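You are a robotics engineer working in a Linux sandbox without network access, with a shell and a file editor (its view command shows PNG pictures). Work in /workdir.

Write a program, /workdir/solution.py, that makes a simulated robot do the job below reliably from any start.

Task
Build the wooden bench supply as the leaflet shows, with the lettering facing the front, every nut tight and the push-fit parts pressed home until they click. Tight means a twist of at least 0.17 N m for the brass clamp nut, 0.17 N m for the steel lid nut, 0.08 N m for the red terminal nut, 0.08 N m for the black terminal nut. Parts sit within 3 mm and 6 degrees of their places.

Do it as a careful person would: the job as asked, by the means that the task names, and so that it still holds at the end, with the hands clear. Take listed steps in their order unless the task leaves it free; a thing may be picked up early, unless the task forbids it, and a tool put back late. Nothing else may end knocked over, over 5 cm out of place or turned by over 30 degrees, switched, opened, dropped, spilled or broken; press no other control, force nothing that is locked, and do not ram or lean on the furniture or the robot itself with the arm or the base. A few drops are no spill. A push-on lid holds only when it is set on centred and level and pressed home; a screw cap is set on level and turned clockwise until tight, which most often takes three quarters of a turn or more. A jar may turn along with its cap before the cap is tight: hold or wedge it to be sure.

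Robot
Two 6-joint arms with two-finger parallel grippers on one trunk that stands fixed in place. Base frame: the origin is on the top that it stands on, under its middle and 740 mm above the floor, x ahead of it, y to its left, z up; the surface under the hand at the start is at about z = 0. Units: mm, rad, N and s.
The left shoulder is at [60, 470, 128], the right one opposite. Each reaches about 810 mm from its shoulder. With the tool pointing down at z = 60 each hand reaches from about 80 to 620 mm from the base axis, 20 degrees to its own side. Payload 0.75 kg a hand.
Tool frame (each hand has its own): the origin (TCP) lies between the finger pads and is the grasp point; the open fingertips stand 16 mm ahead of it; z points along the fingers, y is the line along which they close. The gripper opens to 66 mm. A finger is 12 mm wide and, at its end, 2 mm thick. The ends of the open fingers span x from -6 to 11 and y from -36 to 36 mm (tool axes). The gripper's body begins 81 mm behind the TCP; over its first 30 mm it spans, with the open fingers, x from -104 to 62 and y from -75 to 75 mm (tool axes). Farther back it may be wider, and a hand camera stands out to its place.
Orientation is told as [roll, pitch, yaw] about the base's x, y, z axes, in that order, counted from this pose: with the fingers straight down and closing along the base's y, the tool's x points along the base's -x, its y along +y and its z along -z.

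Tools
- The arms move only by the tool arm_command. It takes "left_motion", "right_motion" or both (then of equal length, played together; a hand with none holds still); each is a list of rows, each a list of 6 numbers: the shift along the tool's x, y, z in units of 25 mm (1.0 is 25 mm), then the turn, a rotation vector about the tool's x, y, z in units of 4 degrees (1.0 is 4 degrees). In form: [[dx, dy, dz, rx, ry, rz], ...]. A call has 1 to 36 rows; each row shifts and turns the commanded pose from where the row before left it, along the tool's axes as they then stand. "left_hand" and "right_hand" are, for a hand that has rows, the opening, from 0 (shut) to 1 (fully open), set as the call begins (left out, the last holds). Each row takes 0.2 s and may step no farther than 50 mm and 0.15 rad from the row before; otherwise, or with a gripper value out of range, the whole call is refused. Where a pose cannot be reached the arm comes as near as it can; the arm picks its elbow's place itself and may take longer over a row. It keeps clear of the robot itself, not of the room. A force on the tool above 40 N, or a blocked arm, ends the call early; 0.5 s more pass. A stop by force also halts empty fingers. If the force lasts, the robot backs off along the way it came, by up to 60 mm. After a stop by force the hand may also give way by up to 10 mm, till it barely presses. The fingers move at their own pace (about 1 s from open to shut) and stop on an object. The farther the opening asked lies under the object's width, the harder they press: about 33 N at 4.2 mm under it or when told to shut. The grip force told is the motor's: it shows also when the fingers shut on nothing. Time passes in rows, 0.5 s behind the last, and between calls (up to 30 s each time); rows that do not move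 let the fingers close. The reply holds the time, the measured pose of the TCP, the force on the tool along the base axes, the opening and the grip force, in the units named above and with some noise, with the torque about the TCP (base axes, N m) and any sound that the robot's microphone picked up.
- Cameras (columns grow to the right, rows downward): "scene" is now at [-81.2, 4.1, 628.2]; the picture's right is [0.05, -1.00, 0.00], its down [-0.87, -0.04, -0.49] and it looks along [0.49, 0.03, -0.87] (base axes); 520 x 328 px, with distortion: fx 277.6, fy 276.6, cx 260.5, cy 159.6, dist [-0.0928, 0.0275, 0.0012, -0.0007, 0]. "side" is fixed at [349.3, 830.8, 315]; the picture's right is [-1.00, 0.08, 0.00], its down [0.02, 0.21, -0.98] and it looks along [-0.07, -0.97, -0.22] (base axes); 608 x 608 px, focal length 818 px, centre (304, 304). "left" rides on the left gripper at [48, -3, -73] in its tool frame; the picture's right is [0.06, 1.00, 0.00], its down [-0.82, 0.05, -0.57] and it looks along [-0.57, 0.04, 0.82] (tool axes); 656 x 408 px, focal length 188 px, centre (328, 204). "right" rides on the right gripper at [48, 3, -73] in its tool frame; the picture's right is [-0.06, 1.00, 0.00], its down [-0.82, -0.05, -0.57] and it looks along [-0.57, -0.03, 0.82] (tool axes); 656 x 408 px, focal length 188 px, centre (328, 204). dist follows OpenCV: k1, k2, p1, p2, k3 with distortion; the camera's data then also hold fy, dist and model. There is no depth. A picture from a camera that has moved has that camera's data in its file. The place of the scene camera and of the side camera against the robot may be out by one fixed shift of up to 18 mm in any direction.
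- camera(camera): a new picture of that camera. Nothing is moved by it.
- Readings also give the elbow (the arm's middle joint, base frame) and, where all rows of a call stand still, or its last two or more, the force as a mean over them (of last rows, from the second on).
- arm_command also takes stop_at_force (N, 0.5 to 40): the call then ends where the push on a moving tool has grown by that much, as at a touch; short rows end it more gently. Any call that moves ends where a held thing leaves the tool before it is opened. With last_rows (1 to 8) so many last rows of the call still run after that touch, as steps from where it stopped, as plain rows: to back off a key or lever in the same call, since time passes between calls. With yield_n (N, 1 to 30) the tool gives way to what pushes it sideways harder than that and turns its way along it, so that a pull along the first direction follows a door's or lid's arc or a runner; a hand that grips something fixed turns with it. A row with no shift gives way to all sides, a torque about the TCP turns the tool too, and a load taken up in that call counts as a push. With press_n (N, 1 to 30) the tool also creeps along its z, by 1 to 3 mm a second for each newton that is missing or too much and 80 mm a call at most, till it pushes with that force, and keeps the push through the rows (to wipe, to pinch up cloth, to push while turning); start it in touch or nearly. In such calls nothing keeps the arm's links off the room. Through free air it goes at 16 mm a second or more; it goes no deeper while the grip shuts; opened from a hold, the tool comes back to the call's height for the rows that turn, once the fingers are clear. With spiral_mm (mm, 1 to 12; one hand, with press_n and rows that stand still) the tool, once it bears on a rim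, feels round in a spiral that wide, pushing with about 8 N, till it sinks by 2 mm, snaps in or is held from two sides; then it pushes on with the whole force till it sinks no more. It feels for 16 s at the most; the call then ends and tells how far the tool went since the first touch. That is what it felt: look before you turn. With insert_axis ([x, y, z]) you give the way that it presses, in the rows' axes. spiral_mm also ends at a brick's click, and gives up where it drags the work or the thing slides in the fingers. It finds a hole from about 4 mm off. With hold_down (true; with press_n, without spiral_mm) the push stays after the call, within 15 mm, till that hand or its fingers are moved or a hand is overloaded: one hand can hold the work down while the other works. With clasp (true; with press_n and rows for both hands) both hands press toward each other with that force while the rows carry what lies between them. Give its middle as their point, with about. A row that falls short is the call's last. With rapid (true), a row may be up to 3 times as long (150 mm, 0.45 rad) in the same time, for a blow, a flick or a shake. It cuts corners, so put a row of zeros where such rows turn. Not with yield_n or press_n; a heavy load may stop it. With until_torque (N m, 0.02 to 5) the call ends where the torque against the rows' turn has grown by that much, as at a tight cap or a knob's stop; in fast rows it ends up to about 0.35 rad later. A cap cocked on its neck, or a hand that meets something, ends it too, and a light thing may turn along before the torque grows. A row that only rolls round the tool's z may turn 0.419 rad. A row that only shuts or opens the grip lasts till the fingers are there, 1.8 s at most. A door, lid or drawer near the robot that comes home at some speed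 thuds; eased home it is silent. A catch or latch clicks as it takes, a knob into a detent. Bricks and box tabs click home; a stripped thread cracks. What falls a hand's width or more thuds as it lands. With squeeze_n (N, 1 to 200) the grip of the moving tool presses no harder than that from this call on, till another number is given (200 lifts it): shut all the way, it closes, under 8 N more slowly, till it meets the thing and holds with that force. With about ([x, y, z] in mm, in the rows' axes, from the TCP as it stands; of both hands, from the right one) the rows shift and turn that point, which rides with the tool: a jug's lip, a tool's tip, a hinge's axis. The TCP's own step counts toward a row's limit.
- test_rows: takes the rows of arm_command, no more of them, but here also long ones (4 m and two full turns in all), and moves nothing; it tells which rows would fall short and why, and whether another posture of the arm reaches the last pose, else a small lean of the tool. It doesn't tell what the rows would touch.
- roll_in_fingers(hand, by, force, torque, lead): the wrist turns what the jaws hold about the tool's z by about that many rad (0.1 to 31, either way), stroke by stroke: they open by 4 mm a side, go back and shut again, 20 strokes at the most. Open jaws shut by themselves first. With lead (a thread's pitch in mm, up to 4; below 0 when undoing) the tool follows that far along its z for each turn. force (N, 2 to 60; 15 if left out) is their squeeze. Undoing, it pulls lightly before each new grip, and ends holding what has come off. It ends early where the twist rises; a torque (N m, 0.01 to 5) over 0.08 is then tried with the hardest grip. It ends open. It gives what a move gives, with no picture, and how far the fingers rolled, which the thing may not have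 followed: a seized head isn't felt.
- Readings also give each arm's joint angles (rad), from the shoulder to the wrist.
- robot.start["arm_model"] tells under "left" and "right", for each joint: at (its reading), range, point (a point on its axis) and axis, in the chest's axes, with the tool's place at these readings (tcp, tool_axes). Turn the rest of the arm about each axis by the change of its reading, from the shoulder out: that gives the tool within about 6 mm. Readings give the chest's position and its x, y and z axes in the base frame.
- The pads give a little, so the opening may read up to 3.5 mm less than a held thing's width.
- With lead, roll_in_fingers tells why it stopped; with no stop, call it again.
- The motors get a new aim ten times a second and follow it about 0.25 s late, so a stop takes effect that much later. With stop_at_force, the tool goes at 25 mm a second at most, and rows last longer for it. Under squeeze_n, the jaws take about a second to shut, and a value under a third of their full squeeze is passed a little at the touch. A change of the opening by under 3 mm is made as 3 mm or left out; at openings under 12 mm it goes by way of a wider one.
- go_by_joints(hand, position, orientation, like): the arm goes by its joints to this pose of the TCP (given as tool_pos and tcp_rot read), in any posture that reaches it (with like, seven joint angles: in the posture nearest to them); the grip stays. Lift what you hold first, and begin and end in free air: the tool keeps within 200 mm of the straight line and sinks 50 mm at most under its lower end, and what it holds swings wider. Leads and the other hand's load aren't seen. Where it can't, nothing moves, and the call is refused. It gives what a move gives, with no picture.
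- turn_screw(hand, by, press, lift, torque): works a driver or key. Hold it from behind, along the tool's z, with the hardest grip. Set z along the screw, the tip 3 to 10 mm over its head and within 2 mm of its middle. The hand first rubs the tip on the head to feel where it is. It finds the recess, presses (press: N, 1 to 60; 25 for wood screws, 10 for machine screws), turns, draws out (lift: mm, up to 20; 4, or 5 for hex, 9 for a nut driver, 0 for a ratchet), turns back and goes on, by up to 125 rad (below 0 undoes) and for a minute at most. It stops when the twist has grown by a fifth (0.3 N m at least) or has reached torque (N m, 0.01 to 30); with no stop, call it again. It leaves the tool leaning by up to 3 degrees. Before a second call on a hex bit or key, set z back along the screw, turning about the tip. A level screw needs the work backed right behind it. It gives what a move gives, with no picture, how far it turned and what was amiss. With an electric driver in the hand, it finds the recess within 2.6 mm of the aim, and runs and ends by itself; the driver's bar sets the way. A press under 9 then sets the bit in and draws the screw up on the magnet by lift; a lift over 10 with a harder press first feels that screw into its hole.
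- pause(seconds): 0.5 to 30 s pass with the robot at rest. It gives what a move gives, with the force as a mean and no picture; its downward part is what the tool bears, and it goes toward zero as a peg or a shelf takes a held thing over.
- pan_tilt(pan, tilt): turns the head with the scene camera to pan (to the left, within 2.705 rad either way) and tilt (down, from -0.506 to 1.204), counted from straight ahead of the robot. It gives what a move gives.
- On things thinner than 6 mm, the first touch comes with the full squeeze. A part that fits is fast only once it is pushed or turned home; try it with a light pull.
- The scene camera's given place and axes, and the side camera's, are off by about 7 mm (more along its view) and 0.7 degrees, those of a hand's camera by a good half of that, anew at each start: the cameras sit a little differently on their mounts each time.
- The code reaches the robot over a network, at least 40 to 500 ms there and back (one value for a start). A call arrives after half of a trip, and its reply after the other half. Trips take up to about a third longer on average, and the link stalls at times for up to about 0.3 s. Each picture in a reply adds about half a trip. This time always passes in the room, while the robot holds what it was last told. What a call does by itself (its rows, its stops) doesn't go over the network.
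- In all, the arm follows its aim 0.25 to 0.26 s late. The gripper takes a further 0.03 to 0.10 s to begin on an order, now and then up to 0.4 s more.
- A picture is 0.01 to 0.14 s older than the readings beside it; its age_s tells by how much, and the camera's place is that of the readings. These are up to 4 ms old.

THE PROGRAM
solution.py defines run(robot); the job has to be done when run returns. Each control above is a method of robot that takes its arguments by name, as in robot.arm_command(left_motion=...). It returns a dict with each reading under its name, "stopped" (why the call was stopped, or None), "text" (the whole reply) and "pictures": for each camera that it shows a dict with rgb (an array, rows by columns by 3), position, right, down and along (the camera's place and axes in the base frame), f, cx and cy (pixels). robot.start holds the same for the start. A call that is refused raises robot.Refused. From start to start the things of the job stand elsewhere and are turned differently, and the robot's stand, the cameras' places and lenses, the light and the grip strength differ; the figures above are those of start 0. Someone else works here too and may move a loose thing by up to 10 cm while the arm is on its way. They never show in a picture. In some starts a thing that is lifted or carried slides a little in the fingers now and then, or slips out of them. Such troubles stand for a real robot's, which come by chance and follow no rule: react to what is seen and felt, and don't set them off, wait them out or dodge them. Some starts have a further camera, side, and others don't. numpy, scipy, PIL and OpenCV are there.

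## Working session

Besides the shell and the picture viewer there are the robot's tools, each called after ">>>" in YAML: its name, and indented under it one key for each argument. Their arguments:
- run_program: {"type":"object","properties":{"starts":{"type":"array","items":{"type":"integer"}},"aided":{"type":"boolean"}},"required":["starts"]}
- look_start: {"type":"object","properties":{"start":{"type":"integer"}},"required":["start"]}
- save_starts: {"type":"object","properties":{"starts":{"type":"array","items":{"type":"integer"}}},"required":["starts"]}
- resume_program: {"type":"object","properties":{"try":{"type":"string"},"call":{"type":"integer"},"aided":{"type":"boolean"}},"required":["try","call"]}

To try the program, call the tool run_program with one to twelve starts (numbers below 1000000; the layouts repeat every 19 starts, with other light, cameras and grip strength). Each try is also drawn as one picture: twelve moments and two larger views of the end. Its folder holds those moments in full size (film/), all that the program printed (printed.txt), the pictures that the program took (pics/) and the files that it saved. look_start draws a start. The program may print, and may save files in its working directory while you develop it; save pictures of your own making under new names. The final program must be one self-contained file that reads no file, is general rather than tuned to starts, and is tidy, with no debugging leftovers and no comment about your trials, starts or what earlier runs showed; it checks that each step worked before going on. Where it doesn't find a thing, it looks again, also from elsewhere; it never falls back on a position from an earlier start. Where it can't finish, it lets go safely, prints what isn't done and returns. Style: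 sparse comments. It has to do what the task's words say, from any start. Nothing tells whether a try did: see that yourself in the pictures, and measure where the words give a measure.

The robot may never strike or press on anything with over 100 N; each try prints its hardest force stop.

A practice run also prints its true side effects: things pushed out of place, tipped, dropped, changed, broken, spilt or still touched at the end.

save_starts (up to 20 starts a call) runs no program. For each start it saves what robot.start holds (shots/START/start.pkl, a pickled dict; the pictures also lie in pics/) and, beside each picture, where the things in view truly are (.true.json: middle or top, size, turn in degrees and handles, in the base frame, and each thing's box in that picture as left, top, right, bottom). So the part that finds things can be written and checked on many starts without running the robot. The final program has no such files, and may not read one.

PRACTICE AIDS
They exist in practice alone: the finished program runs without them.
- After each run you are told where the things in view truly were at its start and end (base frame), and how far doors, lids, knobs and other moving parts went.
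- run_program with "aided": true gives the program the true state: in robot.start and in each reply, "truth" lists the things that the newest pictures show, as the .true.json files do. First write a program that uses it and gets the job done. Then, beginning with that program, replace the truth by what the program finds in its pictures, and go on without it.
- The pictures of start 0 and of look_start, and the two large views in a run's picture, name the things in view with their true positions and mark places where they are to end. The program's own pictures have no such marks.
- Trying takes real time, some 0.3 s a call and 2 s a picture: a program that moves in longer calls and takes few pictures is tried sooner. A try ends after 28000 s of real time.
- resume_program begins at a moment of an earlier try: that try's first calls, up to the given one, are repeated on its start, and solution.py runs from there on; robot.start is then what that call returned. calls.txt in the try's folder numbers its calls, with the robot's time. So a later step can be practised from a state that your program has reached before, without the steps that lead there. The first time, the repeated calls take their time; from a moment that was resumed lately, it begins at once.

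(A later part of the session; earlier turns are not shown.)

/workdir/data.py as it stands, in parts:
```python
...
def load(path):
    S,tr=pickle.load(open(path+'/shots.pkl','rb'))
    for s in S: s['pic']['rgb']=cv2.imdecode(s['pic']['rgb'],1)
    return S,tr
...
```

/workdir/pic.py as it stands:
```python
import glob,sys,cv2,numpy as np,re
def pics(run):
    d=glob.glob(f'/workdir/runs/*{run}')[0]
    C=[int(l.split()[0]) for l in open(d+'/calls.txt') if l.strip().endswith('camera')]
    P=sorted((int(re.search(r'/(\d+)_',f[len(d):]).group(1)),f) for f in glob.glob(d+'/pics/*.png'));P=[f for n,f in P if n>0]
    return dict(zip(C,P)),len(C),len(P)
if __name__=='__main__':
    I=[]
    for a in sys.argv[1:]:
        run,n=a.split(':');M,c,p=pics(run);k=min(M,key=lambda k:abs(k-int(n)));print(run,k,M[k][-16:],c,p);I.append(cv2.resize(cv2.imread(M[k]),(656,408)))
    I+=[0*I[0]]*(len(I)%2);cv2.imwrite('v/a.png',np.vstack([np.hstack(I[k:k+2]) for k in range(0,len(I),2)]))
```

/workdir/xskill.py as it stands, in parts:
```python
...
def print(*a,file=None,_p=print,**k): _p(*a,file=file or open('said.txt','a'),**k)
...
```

>>> run_program:
  starts: [209,211,212,213,214,215,216,217,218,219,220,221]
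  aided: false

```text
start 209: the program ran to its end; ended at 1863 s after 1103 calls; force stops 0; side effects: none; picture: runs/044_start209/film.png
truly, at the start (base frame, mm): plywood supply case middle [278.0, -5.0, 46.0], turned -94.0 degrees; ring transformer middle [138.0, 317.0, 15.0], turned -79.0 degrees; steel clamp disc middle [223.0, 221.0, 18.0], turned -90.0 degrees; green regulator board middle [450.0, 2.0, 17.0], turned 12.0 degrees; cream front panel middle [433.0, 194.0, 36.0], turned -90.0 degrees; black back panel middle [478.0, 194.0, 36.0], turned -90.0 degrees; plywood supply lid middle [360.0, -185.0, 17.0], turned -91.0 degrees; brass clamp nut middle [314.0, 103.0, 8.0], turned -92.0 degrees; blue smoothing capacitor middle [403.0, 278.0, 11.0], turned 75.0 degrees; finned heat sink middle [302.0, 275.0, 9.0], turned -49.0 degrees; steel lid nut middle [459.0, 71.0, 8.0], turned -81.0 degrees; steel lid nut middle [416.0, -30.0, 8.0], turned -125.0 degrees; black panel voltmeter middle [363.0, -355.0, 12.0], turned -114.0 degrees; red rocker switch middle [273.0, -322.0, 8.0], turned 151.0 degrees; blue charging outlet middle [154.0, -74.0, 8.0], turned -158.0 degrees; white voltage knob middle [150.0, -363.0, 9.0], turned 122.0 degrees
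truly, at the end (base frame, mm): plywood supply case middle [282.0, -2.0, 46.0], turned -94.0 degrees; ring transformer middle [324.0, -6.0, 28.0], turned -55.0 degrees; steel clamp disc middle [324.0, -5.0, 45.0], turned -102.0 degrees; green regulator board middle [246.0, 0.0, 28.0], turned -94.0 degrees; cream front panel middle [203.0, 3.0, 42.0], turned -94.0 degrees; black back panel middle [360.0, -8.0, 42.0], turned 86.0 degrees; plywood supply lid middle [282.0, -3.0, 89.0], turned -94.0 degrees; brass clamp nut middle [323.0, -5.0, 55.0], turned 91.0 degrees; blue smoothing capacitor middle [247.0, 22.0, 35.0], turned -95.0 degrees; finned heat sink middle [244.0, -24.0, 35.0], turned -94.0 degrees; steel lid nut middle [347.0, 47.0, 86.0], turned 34.0 degrees; steel lid nut middle [340.0, -60.0, 86.0], turned 62.0 degrees; black panel voltmeter middle [363.0, -355.0, 12.0], turned -114.0 degrees; red rocker switch middle [273.0, -322.0, 8.0], turned 151.0 degrees; blue charging outlet middle [29.0, -71.0, 8.0], turned -98.0 degrees; white voltage knob middle [150.0, -363.0, 9.0], turned 122.0 degrees
While fitting the disc: the disc slipped out of the fingers.
While fitting the outlet: the right arm was stopped on its way.
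While fitting the outlet: the right arm was stopped on its way.
While fitting the outlet: the right arm was stopped on its way.
While fitting the outlet: the right arm was stopped on its way.
While fitting the outlet: the right arm was stopped on its way.
While fitting the outlet: the right arm was stopped on its way.
While fitting the outlet: the right arm was stopped on its way.
While fitting the outlet: the right arm was stopped on its way.
While fitting the outlet: the right arm was stopped on its way.
Stopped: the outlet could not be fitted.
Not done: outlet, voltmeter, switch, red nut, black nut, knob.

start 211: the program ran to its end; ended at 2553 s after 1585 calls; force stops 0; side effects: none; picture: runs/044_start211/film.png
truly, at the start (base frame, mm): plywood supply case middle [335.0, -59.0, 46.0], turned -89.0 degrees; ring transformer middle [138.0, -23.0, 15.0], turned -125.0 degrees; steel clamp disc middle [273.0, 171.0, 18.0], turned -90.0 degrees; green regulator board middle [379.0, 262.0, 8.0], turned 98.0 degrees; cream front panel middle [483.0, 144.0, 36.0], turned -90.0 degrees; black back panel middle [528.0, 144.0, 36.0], turned -90.0 degrees; plywood supply lid middle [439.0, -286.0, 17.0], turned 134.0 degrees; brass clamp nut middle [321.0, 53.0, 8.0], turned -92.0 degrees; blue smoothing capacitor middle [220.0, 227.0, 11.0], turned 53.0 degrees; finned heat sink middle [416.0, 58.0, 9.0], turned 179.0 degrees; steel lid nut middle [469.0, -116.0, 8.0], turned 95.0 degrees; steel lid nut middle [494.0, -26.0, 8.0], turned 37.0 degrees; black panel voltmeter middle [138.0, -154.0, 12.0], turned 170.0 degrees; red rocker switch middle [84.0, -257.0, 8.0], turned 71.0 degrees; blue charging outlet middle [155.0, -213.0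, 8.0], turned -60.0 degrees; white voltage knob middle [525.0, -109.0, 9.0], turned -29.0 degrees
truly, at the end (base frame, mm): plywood supply case middle [320.0, -90.0, 46.0], turned -88.0 degrees; ring transformer middle [363.0, -88.0, 28.0], turned -138.0 degrees; steel clamp disc middle [362.0, -88.0, 45.0], turned 56.0 degrees; green regulator board middle [285.0, -91.0, 28.0], turned -88.0 degrees; cream front panel middle [241.0, -93.0, 42.0], turned -88.0 degrees; black back panel middle [399.0, -87.0, 42.0], turned -88.0 degrees; plywood supply lid middle [320.0, -90.0, 89.0], turned -88.0 degrees; brass clamp nut middle [362.0, -88.0, 55.0], turned -53.0 degrees; blue smoothing capacitor middle [284.0, -69.0, 35.0], turned -87.0 degrees; finned heat sink middle [286.0, -115.0, 35.0], turned -88.0 degrees; steel lid nut middle [380.0, -33.0, 86.0], turned -114.0 degrees; steel lid nut middle [384.0, -141.0, 86.0], turned 164.0 degrees; black panel voltmeter middle [306.0, -55.0, 76.0], turned -88.0 degrees; red rocker switch middle [310.0, -135.0, 78.0], turned -88.0 degrees; blue charging outlet middle [308.0, -99.0, 77.0], turned -88.0 degrees; white voltage knob middle [264.0, -136.0, 89.0], turned -11.0 degrees
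The bench supply is built.

start 212: the program ran to its end; ended at 2760 s after 1684 calls; force stops 0; side effects: none; picture: runs/044_start212/film.png
truly, at the start (base frame, mm): plywood supply case middle [335.0, 50.0, 46.0], turned -85.0 degrees; ring transformer middle [188.0, 87.0, 15.0], turned -100.0 degrees; steel clamp disc middle [277.0, 308.0, 18.0], turned -92.0 degrees; green regulator board middle [177.0, 235.0, 8.0], turned -12.0 degrees; cream front panel middle [486.0, 273.0, 36.0], turned -92.0 degrees; black back panel middle [531.0, 272.0, 36.0], turned -92.0 degrees; plywood supply lid middle [399.0, -144.0, 17.0], turned -91.0 degrees; brass clamp nut middle [297.0, 169.0, 8.0], turned -73.0 degrees; blue smoothing capacitor middle [443.0, 207.0, 15.0], turned -26.0 degrees; finned heat sink middle [208.0, 170.0, 9.0], turned -89.0 degrees; steel lid nut middle [463.0, 124.0, 8.0], turned -54.0 degrees; steel lid nut middle [485.0, 0.0, 8.0], turned -89.0 degrees; black panel voltmeter middle [269.0, -382.0, 12.0], turned 164.0 degrees; red rocker switch middle [246.0, -128.0, 8.0], turned -122.0 degrees; blue charging outlet middle [264.0, -264.0, 8.0], turned -74.0 degrees; white voltage knob middle [362.0, -305.0, 9.0], turned 52.0 degrees
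truly, at the end (base frame, mm): plywood supply case middle [316.0, 32.0, 46.0], turned -89.0 degrees; ring transformer middle [358.0, 32.0, 28.0], turned -139.0 degrees; steel clamp disc middle [358.0, 33.0, 45.0], turned 53.0 degrees; green regulator board middle [280.0, 32.0, 28.0], turned -89.0 degrees; cream front panel middle [237.0, 31.0, 42.0], turned -89.0 degrees; black back panel middle [395.0, 33.0, 42.0], turned -89.0 degrees; plywood supply lid middle [315.0, 32.0, 89.0], turned -89.0 degrees; brass clamp nut middle [358.0, 33.0, 55.0], turned 94.0 degrees; blue smoothing capacitor middle [280.0, 54.0, 35.0], turned -90.0 degrees; finned heat sink middle [280.0, 8.0, 35.0], turned -89.0 degrees; steel lid nut middle [377.0, 87.0, 86.0], turned 73.0 degrees; steel lid nut middle [378.0, -21.0, 86.0], turned -123.0 degrees; black panel voltmeter middle [303.0, 68.0, 76.0], turned -89.0 degrees; red rocker switch middle [303.0, -12.0, 78.0], turned -89.0 degrees; blue charging outlet middle [303.0, 24.0, 77.0], turned 91.0 degrees; white voltage knob middle [257.0, -13.0, 89.0], turned 81.0 degrees
While fitting the brass nut: the brass nut did not come between the fingers.
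The bench supply is built.

start 213: the program ran to its end; ended at 2981 s after 1552 calls; force stops 0; side effects: none; picture: runs/044_start213/film.png
truly, at the start (base frame, mm): plywood supply case middle [331.0, -64.0, 46.0], turned -92.0 degrees; ring transformer middle [151.0, -17.0, 15.0], turned -96.0 degrees; steel clamp disc middle [273.0, 171.0, 18.0], turned -90.0 degrees; green regulator board middle [486.0, -106.0, 18.0], turned 67.0 degrees; cream front panel middle [483.0, 144.0, 36.0], turned -90.0 degrees; black back panel middle [528.0, 144.0, 36.0], turned -90.0 degrees; plywood supply lid middle [440.0, -276.0, 17.0], turned -179.0 degrees; brass clamp nut middle [385.0, 56.0, 8.0], turned -99.0 degrees; blue smoothing capacitor middle [180.0, 191.0, 11.0], turned 143.0 degrees; finned heat sink middle [266.0, 251.0, 9.0], turned 166.0 degrees; steel lid nut middle [480.0, 5.0, 8.0], turned -13.0 degrees; steel lid nut middle [462.0, -133.0, 8.0], turned -162.0 degrees; black panel voltmeter middle [93.0, -309.0, 12.0], turned 26.0 degrees; red rocker switch middle [227.0, -468.0, 8.0], turned -69.0 degrees; blue charging outlet middle [197.0, -162.0, 8.0], turned -141.0 degrees; white voltage knob middle [186.0, -228.0, 9.0], turned 73.0 degrees
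truly, at the end (base frame, mm): plywood supply case middle [320.0, -78.0, 46.0], turned -91.0 degrees; steel clamp disc middle [362.0, -78.0, 45.0], turned -128.0 degrees; green regulator board middle [285.0, -77.0, 28.0], turned -91.0 degrees; cream front panel middle [242.0, -76.0, 42.0], turned -91.0 degrees; black back panel middle [399.0, -80.0, 42.0], turned -91.0 degrees; plywood supply lid middle [321.0, -79.0, 89.0], turned -91.0 degrees; brass clamp nut middle [362.0, -79.0, 55.0], turned 77.0 degrees; blue smoothing capacitor middle [285.0, -55.0, 35.0], turned -93.0 degrees; finned heat sink middle [284.0, -101.0, 35.0], turned -92.0 degrees; steel lid nut middle [384.0, -25.0, 86.0], turned 27.0 degrees; steel lid nut middle [381.0, -133.0, 86.0], turned -23.0 degrees; black panel voltmeter middle [310.0, -43.0, 76.0], turned -92.0 degrees; red rocker switch middle [308.0, -123.0, 78.0], turned -91.0 degrees; blue charging outlet middle [309.0, -87.0, 77.0], turned -91.0 degrees; white voltage knob middle [262.0, -121.0, 89.0], turned 71.0 degrees; red terminal nut middle [264.0, -29.0, 91.0], turned 121.0 degrees
The bench supply is built.

start 214: the program ran to its end; ended at 3135 s after 1566 calls; force stops 0; side effects: none; picture: runs/044_start214/film.png
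truly, at the start (base frame, mm): plywood supply case middle [266.0, -36.0, 46.0], turned -88.0 degrees; ring transformer middle [121.0, 315.0, 15.0], turned -114.0 degrees; steel clamp disc middle [235.0, 213.0, 18.0], turned -91.0 degrees; green regulator board middle [125.0, 198.0, 8.0], turned -2.0 degrees; cream front panel middle [445.0, 181.0, 36.0], turned -91.0 degrees; black back panel middle [490.0, 180.0, 36.0], turned -91.0 degrees; plywood supply lid middle [396.0, -236.0, 17.0], turned -91.0 degrees; brass clamp nut middle [345.0, 82.0, 8.0], turned -170.0 degrees; blue smoothing capacitor middle [483.0, -25.0, 11.0], turned -45.0 degrees; finned heat sink middle [387.0, 287.0, 9.0], turned 76.0 degrees; steel lid nut middle [458.0, 61.0, 8.0], turned 24.0 degrees; steel lid nut middle [434.0, -91.0, 8.0], turned 120.0 degrees; black panel voltmeter middle [160.0, -356.0, 12.0], turned 1.0 degrees; red rocker switch middle [132.0, -79.0, 8.0], turned -154.0 degrees; blue charging outlet middle [256.0, -358.0, 8.0], turned 1.0 degrees; white voltage knob middle [426.0, 15.0, 9.0], turned -159.0 degrees
truly, at the end (base frame, mm): plywood supply case middle [269.0, -35.0, 46.0], turned -90.0 degrees; ring transformer middle [311.0, -35.0, 28.0], turned 141.0 degrees; steel clamp disc middle [311.0, -35.0, 45.0], turned -103.0 degrees; green regulator board middle [233.0, -34.0, 28.0], turned -90.0 degrees; cream front panel middle [190.0, -35.0, 42.0], turned -90.0 degrees; black back panel middle [348.0, -34.0, 42.0], turned 90.0 degrees; plywood supply lid middle [268.0, -35.0, 89.0], turned -90.0 degrees; brass clamp nut middle [311.0, -34.0, 55.0], turned 3.0 degrees; blue smoothing capacitor middle [233.0, -12.0, 35.0], turned -89.0 degrees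; finned heat sink middle [233.0, -58.0, 35.0], turned -90.0 degrees; steel lid nut middle [331.0, -88.0, 86.0], turned -14.0 degrees; steel lid nut middle [330.0, 20.0, 86.0], turned -76.0 degrees; black panel voltmeter middle [256.0, 1.0, 76.0], turned -90.0 degrees; red rocker switch middle [256.0, -79.0, 78.0], turned -89.0 degrees; blue charging outlet middle [256.0, -43.0, 77.0], turned 90.0 degrees; white voltage knob middle [210.0, -79.0, 89.0], turned 171.0 degrees
While fitting the back panel: the left arm cannot reach [347. -18. 115.].
While fitting the back panel: the left arm cannot reach [344. -19. 127.].
While fitting the back panel: the back panel did not get down to the table.
While fitting the back panel: the left arm cannot reach [347. -18. 126.].
While fitting the back panel: the left arm cannot reach [346. -18. 124.].
The bench supply is built.

start 215: the program ran to its end; ended at 2610 s after 1439 calls; force stops 0; side effects: none; picture: runs/044_start215/film.png
truly, at the start (base frame, mm): plywood supply case middle [355.0, -65.0, 46.0], turned -95.0 degrees; ring transformer middle [182.0, 78.0, 15.0], turned -131.0 degrees; steel clamp disc middle [268.0, 190.0, 18.0], turned -91.0 degrees; green regulator board middle [424.0, 268.0, 11.0], turned -97.0 degrees; cream front panel middle [478.0, 159.0, 36.0], turned -91.0 degrees; black back panel middle [523.0, 158.0, 36.0], turned -91.0 degrees; plywood supply lid middle [385.0, -293.0, 17.0], turned -179.0 degrees; brass clamp nut middle [229.0, -16.0, 8.0], turned -72.0 degrees; blue smoothing capacitor middle [293.0, 259.0, 11.0], turned -127.0 degrees; finned heat sink middle [273.0, 104.0, 9.0], turned -40.0 degrees; steel lid nut middle [484.0, -79.0, 8.0],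 turned 9.0 degrees; steel lid nut middle [531.0, -51.0, 8.0], turned -76.0 degrees; black panel voltmeter middle [148.0, -199.0, 12.0], turned 113.0 degrees; red rocker switch middle [437.0, -441.0, 8.0], turned 96.0 degrees; blue charging outlet middle [239.0, -245.0, 8.0], turned -151.0 degrees; white voltage knob middle [89.0, -215.0, 9.0], turned 84.0 degrees
truly, at the end (base frame, mm): plywood supply case middle [331.0, -92.0, 46.0], turned -99.0 degrees; ring transformer middle [373.0, -99.0, 28.0], turned -153.0 degrees; steel clamp disc middle [372.0, -98.0, 45.0], turned 119.0 degrees; green regulator board middle [295.0, -86.0, 28.0], turned -99.0 degrees; cream front panel middle [253.0, -80.0, 42.0], turned -99.0 degrees; black back panel middle [409.0, -105.0, 42.0], turned -99.0 degrees; plywood supply lid middle [331.0, -92.0, 89.0], turned -99.0 degrees; brass clamp nut middle [372.0, -99.0, 55.0], turned 101.0 degrees; blue smoothing capacitor middle [299.0, -64.0, 35.0], turned -99.0 degrees; finned heat sink middle [291.0, -110.0, 35.0], turned -99.0 degrees; steel lid nut middle [384.0, -155.0, 86.0], turned 119.0 degrees; steel lid nut middle [400.0, -49.0, 86.0], turned 93.0 degrees; black panel voltmeter middle [325.0, -54.0, 76.0], turned -99.0 degrees; red rocker switch middle [312.0, -133.0, 78.0], turned -99.0 degrees; blue charging outlet middle [318.0, -98.0, 77.0], turned -99.0 degrees; white voltage knob middle [267.0, -126.0, 89.0], turned 60.0 degrees
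The bench supply is built.

start 216: the program ran to its end; ended at 2744 s after 1591 calls; force stops 0; side effects: none; picture: runs/044_start216/film.png
truly, at the start (base frame, mm): plywood supply case middle [301.0, -66.0, 46.0], turned -89.0 degrees; ring transformer middle [153.0, 69.0, 15.0], turned -88.0 degrees; steel clamp disc middle [245.0, 185.0, 18.0], turned -87.0 degrees; green regulator board middle [130.0, 174.0, 8.0], turned -130.0 degrees; cream front panel middle [456.0, 171.0, 36.0], turned -87.0 degrees; black back panel middle [501.0, 173.0, 36.0], turned -87.0 degrees; plywood supply lid middle [396.0, -333.0, 17.0], turned -87.0 degrees; brass clamp nut middle [238.0, 64.0, 8.0], turned 22.0 degrees; blue smoothing capacitor middle [191.0, 267.0, 11.0], turned -45.0 degrees; finned heat sink middle [259.0, 234.0, 9.0], turned 3.0 degrees; steel lid nut middle [384.0, 41.0, 8.0], turned 89.0 degrees; steel lid nut middle [375.0, -204.0, 8.0], turned -78.0 degrees; black panel voltmeter middle [227.0, -265.0, 12.0], turned 16.0 degrees; red rocker switch middle [305.0, -218.0, 8.0], turned -47.0 degrees; blue charging outlet middle [115.0, -353.0, 8.0], turned 114.0 degrees; white voltage knob middle [54.0, -68.0, 9.0], turned -142.0 degrees
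truly, at the end (base frame, mm): plywood supply case middle [294.0, -69.0, 46.0], turned -91.0 degrees; ring transformer middle [336.0, -69.0, 28.0], turned -100.0 degrees; steel clamp disc middle [336.0, -69.0, 45.0], turned -106.0 degrees; green regulator board middle [258.0, -68.0, 28.0], turned -91.0 degrees; cream front panel middle [215.0, -67.0, 42.0], turned -91.0 degrees; black back panel middle [373.0, -71.0, 42.0], turned -91.0 degrees; plywood supply lid middle [294.0, -69.0, 89.0], turned -91.0 degrees; brass clamp nut middle [336.0, -70.0, 55.0], turned 146.0 degrees; blue smoothing capacitor middle [259.0, -46.0, 35.0], turned -92.0 degrees; finned heat sink middle [258.0, -92.0, 35.0], turned -91.0 degrees; steel lid nut middle [358.0, -16.0, 86.0], turned -93.0 degrees; steel lid nut middle [355.0, -124.0, 86.0], turned 21.0 degrees; black panel voltmeter middle [282.0, -33.0, 76.0], turned -92.0 degrees; red rocker switch middle [281.0, -113.0, 78.0], turned -92.0 degrees; blue charging outlet middle [281.0, -77.0, 77.0], turned -91.0 degrees; white voltage knob middle [235.0, -112.0, 89.0], turned -39.0 degrees
While fitting the capacitor: the capacitor slipped out of the fingers.
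While fitting the outlet: the right arm was stopped on its way.
The bench supply is built.

start 217: the program ran to its end; ended at 732 s after 352 calls; force stops 0; side effects: none; picture: runs/044_start217/film.png
truly, at the start (base frame, mm): plywood supply case middle [190.0, -74.0, 46.0], turned 90.0 degrees; ring transformer middle [109.0, 58.0, 15.0], turned -107.0 degrees; steel clamp disc middle [203.0, 164.0, 18.0], turned -89.0 degrees; green regulator board middle [325.0, 120.0, 24.0], turned 155.0 degrees; cream front panel middle [413.0, 141.0, 36.0], turned -89.0 degrees; black back panel middle [458.0, 142.0, 36.0], turned -89.0 degrees; plywood supply lid middle [372.0, -378.0, 17.0], turned 164.0 degrees; brass clamp nut middle [276.0, 33.0, 8.0], turned -116.0 degrees; blue smoothing capacitor middle [551.0, 118.0, 11.0], turned 32.0 degrees; finned heat sink middle [218.0, 265.0, 9.0], turned 122.0 degrees; steel lid nut middle [346.0, -92.0, 8.0], turned 100.0 degrees; steel lid nut middle [427.0, -154.0, 8.0], turned 115.0 degrees; black panel voltmeter middle [231.0, -440.0, 12.0], turned 20.0 degrees; red rocker switch middle [253.0, -232.0, 8.0], turned 82.0 degrees; blue charging outlet middle [106.0, -325.0, 8.0], turned -74.0 degrees; white voltage knob middle [34.0, -273.0, 9.0], turned -63.0 degrees
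truly, at the end (base frame, mm): plywood supply case middle [192.0, -76.0, 46.0], turned 90.0 degrees; ring transformer middle [150.0, -76.0, 28.0], turned -123.0 degrees; steel clamp disc middle [174.0, 158.0, 10.0], turned -113.0 degrees; green regulator board middle [325.0, 120.0, 24.0], turned 155.0 degrees; cream front panel middle [413.0, 141.0, 36.0], turned -89.0 degrees; black back panel middle [458.0, 142.0, 36.0], turned -89.0 degrees; plywood supply lid middle [372.0, -378.0, 17.0], turned 164.0 degrees; brass clamp nut middle [276.0, 33.0, 8.0], turned -116.0 degrees; blue smoothing capacitor middle [551.0, 118.0, 11.0], turned 32.0 degrees; finned heat sink middle [218.0, 265.0, 9.0], turned 122.0 degrees; steel lid nut middle [346.0, -92.0, 8.0], turned 100.0 degrees; steel lid nut middle [427.0, -154.0, 8.0], turned 115.0 degrees; black panel voltmeter middle [231.0, -440.0, 12.0], turned 20.0 degrees; red rocker switch middle [253.0, -232.0, 8.0], turned 82.0 degrees; blue charging outlet middle [106.0, -325.0, 8.0], turned -74.0 degrees; white voltage knob middle [34.0, -273.0, 9.0], turned -63.0 degrees
While fitting the disc: the disc did not come between the fingers.
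While fitting the disc: the disc did not come between the fingers.
While fitting the disc: the disc did not come between the fingers.
While fitting the disc: the disc did not come between the fingers.
While fitting the disc: the disc did not come between the fingers.
While fitting the disc: the disc did not come between the fingers.
While fitting the disc: the disc did not come between the fingers.
While fitting the disc: the disc did not come between the fingers.
While fitting the disc: the disc did not come between the fingers.
Stopped: the disc could not be fitted.
Not done: disc, brass nut, board, heat sink, capacitor, back panel, front panel, lid, lid nut, lid nut, outlet, voltmeter, switch, red nut, black nut, knob.

start 218: the program ran to its end; ended at 2382 s after 1417 calls; force stops 0; side effects: none; picture: runs/044_start218/film.png
truly, at the start (base frame, mm): plywood supply case middle [207.0, -68.0, 46.0], turned -84.0 degrees; ring transformer middle [103.0, 79.0, 15.0], turned -63.0 degrees; steel clamp disc middle [179.0, 214.0, 18.0], turned -89.0 degrees; green regulator board middle [123.0, 252.0, 8.0], turned -113.0 degrees; cream front panel middle [390.0, 191.0, 36.0], turned -89.0 degrees; black back panel middle [435.0, 192.0, 36.0], turned -89.0 degrees; plywood supply lid middle [372.0, -276.0, 17.0], turned -177.0 degrees; brass clamp nut middle [205.0, 73.0, 8.0], turned -174.0 degrees; blue smoothing capacitor middle [448.0, 38.0, 11.0], turned 92.0 degrees; finned heat sink middle [349.0, 39.0, 9.0], turned -113.0 degrees; steel lid nut middle [420.0, -48.0, 8.0], turned -125.0 degrees; steel lid nut middle [407.0, -108.0, 8.0], turned -73.0 degrees; black panel voltmeter middle [195.0, -245.0, 12.0], turned -142.0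 degrees; red rocker switch middle [331.0, -127.0, 8.0], turned 117.0 degrees; blue charging outlet middle [257.0, -336.0, 8.0], turned -112.0 degrees; white voltage knob middle [56.0, -216.0, 9.0], turned -131.0 degrees
truly, at the end (base frame, mm): plywood supply case middle [202.0, -57.0, 46.0], turned -87.0 degrees; ring transformer middle [243.0, -54.0, 28.0], turned -91.0 degrees; steel clamp disc middle [243.0, -54.0, 45.0], turned -108.0 degrees; green regulator board middle [167.0, -58.0, 28.0], turned -87.0 degrees; cream front panel middle [123.0, -60.0, 42.0], turned -87.0 degrees; black back panel middle [281.0, -53.0, 42.0], turned -87.0 degrees; plywood supply lid middle [202.0, -56.0, 89.0], turned -87.0 degrees; brass clamp nut middle [244.0, -55.0, 55.0], turned -54.0 degrees; blue smoothing capacitor middle [166.0, -36.0, 35.0], turned -85.0 degrees; finned heat sink middle [168.0, -82.0, 35.0], turned -87.0 degrees; steel lid nut middle [267.0, -108.0, 86.0], turned -2.0 degrees; steel lid nut middle [261.0, 0.0, 86.0], turned 107.0 degrees; black panel voltmeter middle [188.0, -21.0, 76.0], turned -87.0 degrees; red rocker switch middle [192.0, -101.0, 78.0], turned -87.0 degrees; blue charging outlet middle [190.0, -65.0, 77.0], turned 93.0 degrees; white voltage knob middle [146.0, -103.0, 89.0], turned -141.0 degrees
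While fitting the lid: the lid slipped out of the fingers.
The bench supply is built.

start 219: the program ran to its end; ended at 3261 s after 1888 calls; force stops 0; side effects: none; picture: runs/044_start219/film.png
truly, at the start (base frame, mm): plywood supply case middle [295.0, -56.0, 46.0], turned -97.0 degrees; ring transformer middle [230.0, 90.0, 15.0], turned -85.0 degrees; steel clamp disc middle [273.0, 171.0, 18.0], turned -90.0 degrees; green regulator board middle [599.0, 181.0, 8.0], turned 110.0 degrees; cream front panel middle [483.0, 143.0, 36.0], turned -90.0 degrees; black back panel middle [528.0, 143.0, 36.0], turned -90.0 degrees; plywood supply lid middle [411.0, -385.0, 17.0], turned 13.0 degrees; brass clamp nut middle [446.0, 18.0, 8.0], turned -82.0 degrees; blue smoothing capacitor middle [196.0, 233.0, 11.0], turned -38.0 degrees; finned heat sink middle [482.0, 251.0, 9.0], turned -35.0 degrees; steel lid nut middle [507.0, 34.0, 8.0], turned 66.0 degrees; steel lid nut middle [453.0, -214.0, 8.0], turned -163.0 degrees; black panel voltmeter middle [512.0, -94.0, 12.0], turned -14.0 degrees; red rocker switch middle [179.0, -315.0, 8.0], turned -7.0 degrees; blue charging outlet middle [343.0, -232.0, 8.0], turned 48.0 degrees; white voltage knob middle [284.0, -210.0, 9.0], turned -128.0 degrees
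truly, at the end (base frame, mm): plywood supply case middle [292.0, -36.0, 46.0], turned -91.0 degrees; ring transformer middle [335.0, -36.0, 28.0], turned -85.0 degrees; steel clamp disc middle [334.0, -36.0, 45.0], turned -96.0 degrees; green regulator board middle [257.0, -36.0, 28.0], turned -90.0 degrees; cream front panel middle [213.0, -35.0, 42.0], turned -91.0 degrees; black back panel middle [371.0, -37.0, 42.0], turned -91.0 degrees; plywood supply lid middle [292.0, -35.0, 89.0], turned -92.0 degrees; brass clamp nut middle [334.0, -37.0, 55.0], turned 18.0 degrees; blue smoothing capacitor middle [257.0, -14.0, 35.0], turned -90.0 degrees; finned heat sink middle [256.0, -60.0, 35.0], turned -91.0 degrees; steel lid nut middle [355.0, 17.0, 86.0], turned -33.0 degrees; steel lid nut middle [354.0, -91.0, 86.0], turned -27.0 degrees; black panel voltmeter middle [281.0, 2.0, 76.0], turned -92.0 degrees; red rocker switch middle [279.0, -78.0, 78.0], turned -92.0 degrees; blue charging outlet middle [280.0, -42.0, 77.0], turned -92.0 degrees; white voltage knob middle [233.0, -77.0, 89.0], turned -115.0 degrees
While fitting the lid nut: the lid nut slipped out of the fingers.
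While fitting the lid nut: the lid nut did not come between the fingers.
While fitting the lid nut: the lid nut is not on its seat.
While fitting the lid nut: no grip was found for the lid nut.
While fitting the lid nut: no grip was found for the lid nut.
While fitting the lid nut: no grip was found for the lid nut.
The bench supply is built.

start 220: the program ran to its end; ended at 2479 s after 1500 calls; force stops 0; side effects: none; picture: runs/044_start220/film.png
truly, at the start (base frame, mm): plywood supply case middle [194.0, -85.0, 46.0], turned -70.0 degrees; ring transformer middle [214.0, 277.0, 15.0], turned -62.0 degrees; steel clamp disc middle [173.0, 171.0, 18.0], turned -90.0 degrees; green regulator board middle [494.0, 175.0, 8.0], turned 64.0 degrees; cream front panel middle [383.0, 143.0, 36.0], turned -90.0 degrees; black back panel middle [428.0, 143.0, 36.0], turned -90.0 degrees; plywood supply lid middle [360.0, -334.0, 17.0], turned 16.0 degrees; brass clamp nut middle [227.0, 51.0, 8.0], turned 148.0 degrees; blue smoothing capacitor middle [441.0, -68.0, 11.0], turned 109.0 degrees; finned heat sink middle [78.0, 146.0, 9.0], turned -33.0 degrees; steel lid nut middle [382.0, 0.0, 8.0], turned 33.0 degrees; steel lid nut middle [363.0, -127.0, 8.0], turned 24.0 degrees; black panel voltmeter middle [430.0, -5.0, 12.0], turned 88.0 degrees; red rocker switch middle [353.0, -191.0, 8.0], turned -40.0 degrees; blue charging outlet middle [109.0, -218.0, 8.0], turned -141.0 degrees; white voltage knob middle [330.0, 17.0, 9.0], turned -4.0 degrees
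truly, at the end (base frame, mm): plywood supply case middle [193.0, -86.0, 46.0], turned -68.0 degrees; ring transformer middle [232.0, -71.0, 28.0], turned -86.0 degrees; steel clamp disc middle [232.0, -70.0, 45.0], turned -82.0 degrees; green regulator board middle [160.0, -100.0, 28.0], turned -68.0 degrees; cream front panel middle [120.0, -116.0, 42.0], turned -68.0 degrees; black back panel middle [266.0, -57.0, 42.0], turned -68.0 degrees; plywood supply lid middle [193.0, -87.0, 89.0], turned -67.0 degrees; brass clamp nut middle [232.0, -71.0, 55.0], turned 76.0 degrees; blue smoothing capacitor middle [152.0, -80.0, 35.0], turned -67.0 degrees; finned heat sink middle [170.0, -123.0, 35.0], turned -68.0 degrees; steel lid nut middle [271.0, -113.0, 86.0], turned 173.0 degrees; steel lid nut middle [230.0, -13.0, 86.0], turned -165.0 degrees; black panel voltmeter middle [168.0, -58.0, 76.0], turned -67.0 degrees; red rocker switch middle [200.0, -132.0, 78.0], turned -66.0 degrees; blue charging outlet middle [185.0, -99.0, 77.0], turned 112.0 degrees; white voltage knob middle [157.0, -150.0, 89.0], turned -24.0 degrees
The bench supply is built.

start 221: the program ran to its end; ended at 3284 s after 1867 calls; force stops 0; side effects: none; picture: runs/044_start221/film.png
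truly, at the start (base frame, mm): plywood supply case middle [355.0, 52.0, 46.0], turned -95.0 degrees; ring transformer middle [215.0, 128.0, 15.0], turned -78.0 degrees; steel clamp disc middle [272.0, 311.0, 18.0], turned -90.0 degrees; green regulator board middle [175.0, 240.0, 8.0], turned 118.0 degrees; cream front panel middle [482.0, 282.0, 36.0], turned -90.0 degrees; black back panel middle [527.0, 282.0, 36.0], turned -90.0 degrees; plywood supply lid middle [397.0, -172.0, 17.0], turned -86.0 degrees; brass clamp nut middle [286.0, 176.0, 8.0], turned -108.0 degrees; blue smoothing capacitor middle [622.0, 215.0, 11.0], turned 120.0 degrees; finned heat sink middle [593.0, 279.0, 9.0], turned 32.0 degrees; steel lid nut middle [487.0, 88.0, 8.0], turned -67.0 degrees; steel lid nut middle [514.0, -16.0, 8.0], turned 62.0 degrees; black panel voltmeter middle [123.0, -283.0, 12.0], turned 179.0 degrees; red rocker switch middle [480.0, -307.0, 8.0], turned -128.0 degrees; blue charging outlet middle [327.0, -294.0, 8.0], turned 77.0 degrees; white voltage knob middle [81.0, -128.0, 9.0], turned 51.0 degrees
truly, at the end (base frame, mm): plywood supply case middle [338.0, 34.0, 46.0], turned -105.0 degrees; ring transformer middle [379.0, 22.0, 28.0], turned -93.0 degrees; steel clamp disc middle [378.0, 23.0, 45.0], turned -147.0 degrees; green regulator board middle [304.0, 44.0, 28.0], turned -105.0 degrees; cream front panel middle [262.0, 55.0, 42.0], turned -105.0 degrees; black back panel middle [414.0, 13.0, 42.0], turned 75.0 degrees; plywood supply lid middle [337.0, 34.0, 89.0], turned -105.0 degrees; brass clamp nut middle [378.0, 23.0, 55.0], turned 58.0 degrees; blue smoothing capacitor middle [309.0, 65.0, 35.0], turned -106.0 degrees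; finned heat sink middle [297.0, 21.0, 35.0], turned -105.0 degrees; steel lid nut middle [383.0, -34.0, 86.0], turned 145.0 degrees; steel lid nut middle [412.0, 70.0, 86.0], turned 136.0 degrees; black panel voltmeter middle [335.0, 72.0, 76.0], turned -105.0 degrees; red rocker switch middle [314.0, -6.0, 78.0], turned -105.0 degrees; blue charging outlet middle [324.0, 29.0, 77.0], turned 75.0 degrees; white voltage knob middle [270.0, 6.0, 89.0], turned 23.0 degrees
The bench supply is built.
```

```bash
cd /workdir; ls runs/044_start211 runs/044_start211/film; head -5 runs/044_start211/calls.txt; tail -3 runs/044_start211/calls.txt; cat runs/044_start211/printed.txt | head
```

```text
runs/044_start211:
calls.txt
film
film.png
pics
printed.txt
solution.py

runs/044_start211/film:
00_0s.png
01_45s.png
02_102s.png
03_242s.png
04_391s.png
05_615s.png
06_853s.png
07_1051s.png
08_1298s.png
09_1776s.png
10_2182s.png
11_2553s.png
1 2.6 s arm_command
2 2.7 s camera
3 5.8 s arm_command
4 5.8 s camera
5 7.1 s pan_tilt
1583 2547.4 s arm_command
1584 2549.8 s arm_command
1585 2552.6 s arm_command
The bench supply is built.
```

View /workdir/runs/044_start219/film.png

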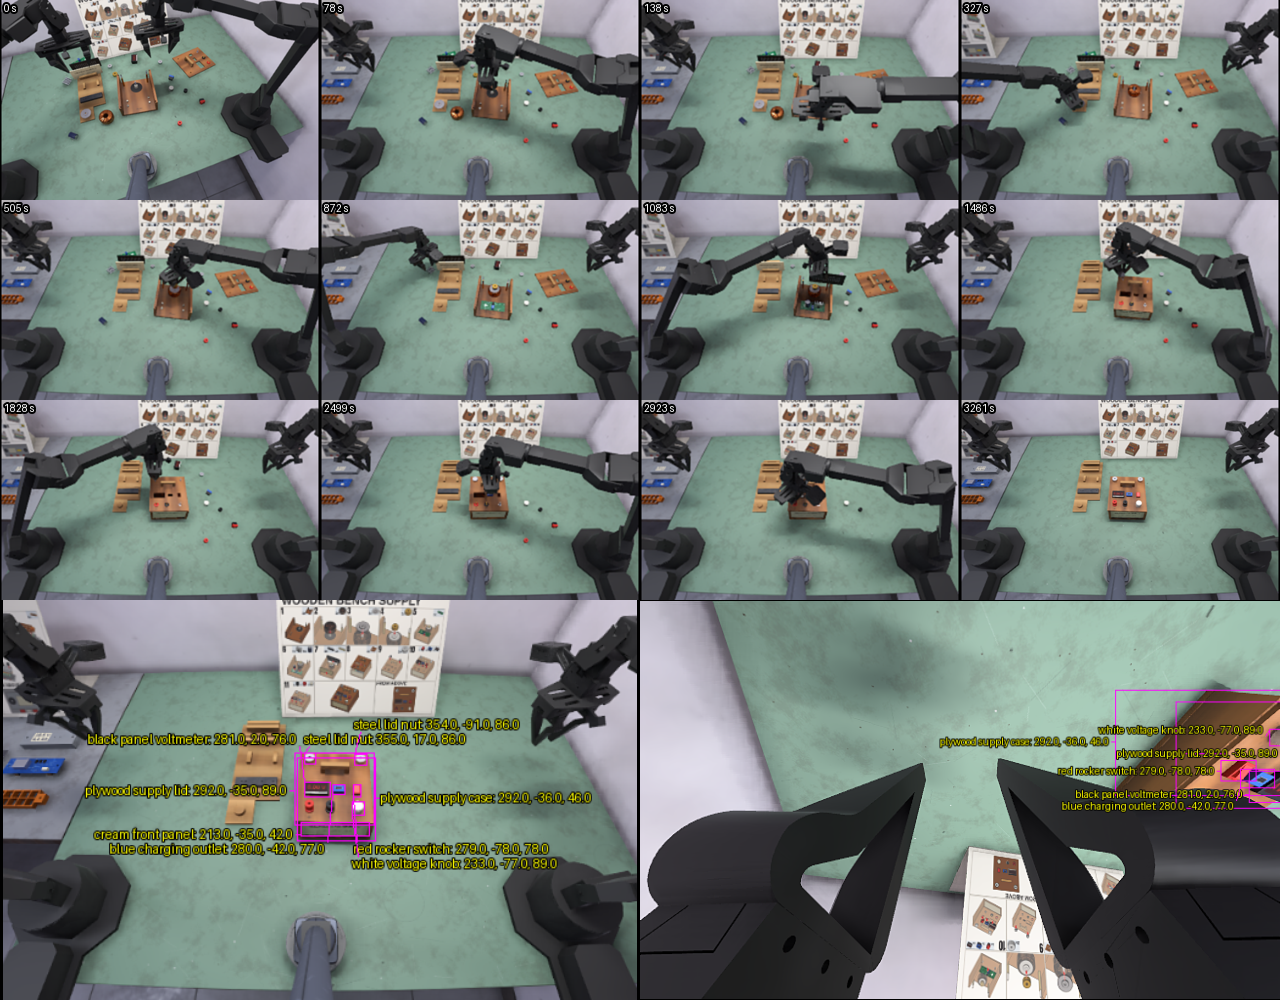

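```bash
cd /workdir; tail -75 runs/044_start209/calls.txt | awk '{printf "%s:%s:%s ", $1,$2,substr($4,1,3)}'; echo; cat > t.py <<'E'
from pic import *
import json
for run,lo in (('044_start209',1000),('044_start217',175)):
    M=pics(run)[0]
    for n,f in M.items():
        if n>=lo:
            c=json.load(open(f[:-4]+'.json'));print(n,f.split('_')[-1][0],np.round(c['position']).astype(int),np.round(c['along'],1),end=' | ')
    print()
E
python3 t.py
```

```text
1029:1746.8:arm 1030:1754.5:arm 1031:1754.5:cam 1032:1755.8:arm 1033:1755.9:cam 1034:1757.5:arm 1035:1758.9:arm 1036:1760.3:arm 1037:1761.3:arm 1038:1762.4:arm 1039:1763.4:arm 1040:1764.4:arm 1041:1765.4:arm 1042:1766.4:arm 1043:1767.4:arm 1044:1769.4:arm 1045:1769.5:cam 1046:1772.3:arm 1047:1772.4:cam 1048:1774.6:arm 1049:1775.8:arm 1050:1776.8:arm 1051:1778.4:arm 1052:1779.5:arm 1053:1780.7:arm 1054:1782.7:arm 1055:1784.7:arm 1056:1791.3:arm 1057:1791.4:cam 1058:1792.7:arm 1059:1792.8:cam 1060:1794.4:arm 1061:1795.8:arm 1062:1797.2:arm 1063:1798.2:arm 1064:1799.2:arm 1065:1800.3:arm 1066:1801.3:arm 1067:1802.3:arm 1068:1804.3:arm 1069:1804.4:cam 1070:1807.3:arm 1071:1808.3:arm 1072:1809.1:arm 1073:1813.8:arm 1074:1814.8:arm 1075:1815.6:arm 1076:1817.8:arm 1077:1818.8:arm 1078:1819.7:arm 1079:1824.6:arm 1080:1825.7:arm 1081:1826.5:arm 1082:1831.4:arm 1083:1832.5:arm 1084:1833.2:arm 1085:1835.4:arm 1086:1836.4:arm 1087:1837.2:arm 1088:1842.6:arm 1089:1843.6:arm 1090:1844.4:arm 1091:1849.4:arm 1092:1850.5:arm 1093:1851.3:arm 1094:1853.4:arm 1095:1854.4:arm 1096:1855.2:arm 1097:1856.2:arm 1098:1857.2:arm 1099:1859.3:arm 1100:1860.3:arm 1101:1861.3:arm 1102:1862.1:arm 1103:1863.2:arm 
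1014 r [382 -36 169] [-0.5 -0.3 -0.8] | 1031 r [  68 -123  141] [ 0.5  0.3 -0.8] | 1033 r [ 118 -105  123] [ 0.5  0.3 -0.8] | 1045 r [ 118 -106  116] [ 0.5  0.3 -0.8] | 1047 r [  97 -187  126] [ 0.   0.5 -0.8] | 1057 r [  17 -182  156] [ 0.1  0.1 -1. ] | 1059 r [  62 -144  137] [ 0.1  0.  -1. ] | 1069 r [  64 -145  129] [ 0.1  0.  -1. ] | 
177 l [243 154 147] [-0.1 -0.5 -0.8] | 179 l [215 203 133] [-0.1 -0.5 -0.8] | 195 l [208 202 145] [ 0.6 -0.1 -0.8] | 197 l [156 173 129] [ 0.6 -0.1 -0.8] | 212 l [231 131 149] [-0.4 -0.3 -0.9] | 214 l [243 186 135] [-0.4 -0.3 -0.8] | 231 l [176 190 146] [ 0.5  0.3 -0.8] | 233 l [165 135 126] [ 0.5  0.3 -0.8] | 236 l [173 197 147] [ 0.5  0.3 -0.8] | 238 l [158 143 126] [ 0.5  0.3 -0.8] | 253 l [192 121 148] [-0.5  0.1 -0.8] | 255 l [243 152 134] [-0.5  0.2 -0.8] | 271 l [160 171 149] [ 0.2  0.5 -0.8] | 273 l [185 124 128] [ 0.2  0.6 -0.8] | 291 l [176 126 149] [-0.4  0.4 -0.8] | 293 l [231 129 128] [-0.4  0.4 -0.8] | 296 l [ 82 222 230] [ 0.7  0.  -0.7] | 298 l [ 80  86 224] [ 0.7  0.  -0.7] | 300 l [186  85 226] [ 0.7  0.1 -0.7] | 302 l [190 223 231] [ 0.7  0.  -0.7] | 304 l [140 155 227] [ 0.7  0.  -0.7] | 307 l [167 201 126] [ 0.8 -0.3 -0.5] | 309 l [112 182 109] [ 0.8 -0.3 -0.5] | 312 l [117 120 160] [-0.   0.2 -1. ] | 314 l [172 134 148] [-0.   0.2 -1. ] | 329 l [161 198 119] [ 0.8 -0.3 -0.4] | 331 l [103 182 103] [ 0.8 -0.3 -0.4] | 334 l [118 189 159] [-0.  -0.3 -1. ] | 336 l [174 172 144] [-0.1 -0.3 -1. ] | 
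```

View /workdir/runs/044_start209/film.png

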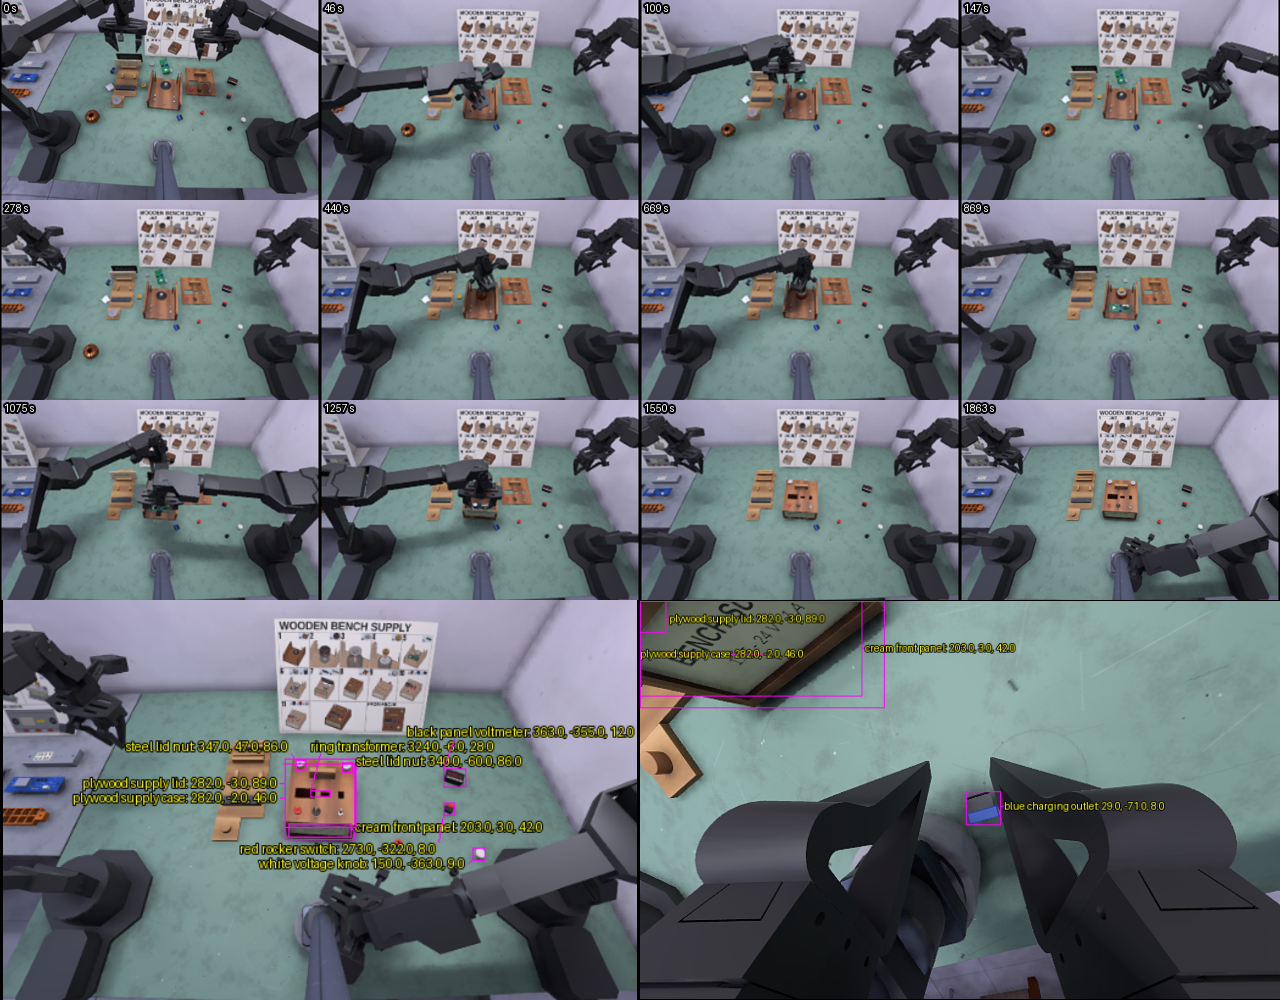

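```bash
cd /workdir; python3 pic.py 044_start217:179 044_start217:197 044_start217:255 044_start217:314; grep -n "def stand_solids" -A6 src/e_models.py; grep -n "def gripper_body" -A8 src/e_models.py; grep -n "def disc_solids" -A4 src/e_models.py;  grep -n "def rack_solids" -A12 src/e_models.py; sed -n 150,178p runs/044_start217/calls.txt | awk '{printf "%s:%s:%s ", $1,$2,substr($4,1,3)}'
```

```text
044_start217 179 ics/210_left.png 89 89
044_start217 197 ics/230_left.png 89 89
044_start217 255 ics/293_left.png 89 89
044_start217 314 ics/357_left.png 89 89
148:def stand_solids():
149-    """The robot's own camera post and arm bases."""
150-    mast = Solid(np.c_[circle(0, 0, 24), [110] * 20], np.c_[circle(-170, 0, 24), [620] * 20], BLACK)
151-    return [mast, rod(0, 0, 50, 0, 45, BLACK), rod(0, 0, 36, 45, 110, BLACK),
152-            *(rod(60, 470 * k, r, 0, z, BLACK) for k in SIDES for r, z in ((108, 14), (75, 170)))]
45:def gripper_body():
46-    s = [box(x, x + 11, -78, 78, -105, -79, BLACK) for x in range(-22, 22, 11)]
47-    s += [box(x, x + 14, -21, 21, -100, -72, BLACK) for x in range(22, 64, 14)]
48-    s += [box(x, x + 11, -35, 35, -140, -100, BLACK) for x in range(-110, 22, 11)]
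49-    return Shape(s + [rod(0, 0, 42, -235, -140, BLACK, n=8)])
50-
51-
52-def post(x, y, r, z0, z1, colour=STEEL, tip=1.0):
53-    return [rod(x, y, r, z0, z1 - 3 * tip, colour, n=12), rod(x, y, r, z1 - 3 * tip, z1, colour, top=r - tip, n=12)]
136:def disc_solids():
137-    return [rod(0, 0, 21.6, 0, 2.2, STEEL, n=28), rod(0, 0, 9.6, 2.2, 4, STEEL, weight=0.5), decal(circle(0, 0, 3.1, 12), 4, HOLE)]
138-
139-
140-def rack_solids():
140:def rack_solids():
141-    s = [box(-57.3, 57.3, -179, 60, 0, 6, PINE), box(-57, 2, -238, -179, 0, 6, PINE), box(-47.7, 47.7, -146.6, -122.7, 6, 16, FOAM),
142-         rod(-28, -209, 10, 6, 16, PINE, weight=0)]
143-    for k in SIDES:
144-        s += [box(27 * k, 36 * k, -76.6, -43, 6, 18, PINE)] + [box(-42.5, 42.5, y + 1.7 * k, y + 9 * k, 6, 22, PINE) for y in (0, 45)]
145-    return s
146-
147-
148-def stand_solids():
149-    """The robot's own camera post and arm bases."""
150-    mast = Solid(np.c_[circle(0, 0, 24), [110] * 20], np.c_[circle(-170, 0, 24), [620] * 20], BLACK)
151-    return [mast, rod(0, 0, 50, 0, 45, BLACK), rod(0, 0, 36, 45, 110, BLACK),
152-            *(rod(60, 470 * k, r, 0, z, BLACK) for k in SIDES for r, z in ((108, 14), (75, 170)))]
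150:249.1:arm 151:255.3:arm 152:256.3:arm 153:258.4:arm 154:260.0:arm 155:260.0:cam 156:261.7:arm 157:261.8:cam 158:277.8:arm 159:278.6:arm 160:281.4:arm 161:281.5:cam 162:282.7:arm 163:282.8:cam 164:284.1:arm 165:285.5:arm 166:286.5:arm 167:287.4:arm 168:288.4:arm 169:289.4:arm 170:291.1:arm 171:292.5:arm 172:293.5:arm 173:294.7:arm 174:297.1:arm 175:311.7:arm 176:313.9:arm 177:314.0:cam 178:315.2:arm 
```

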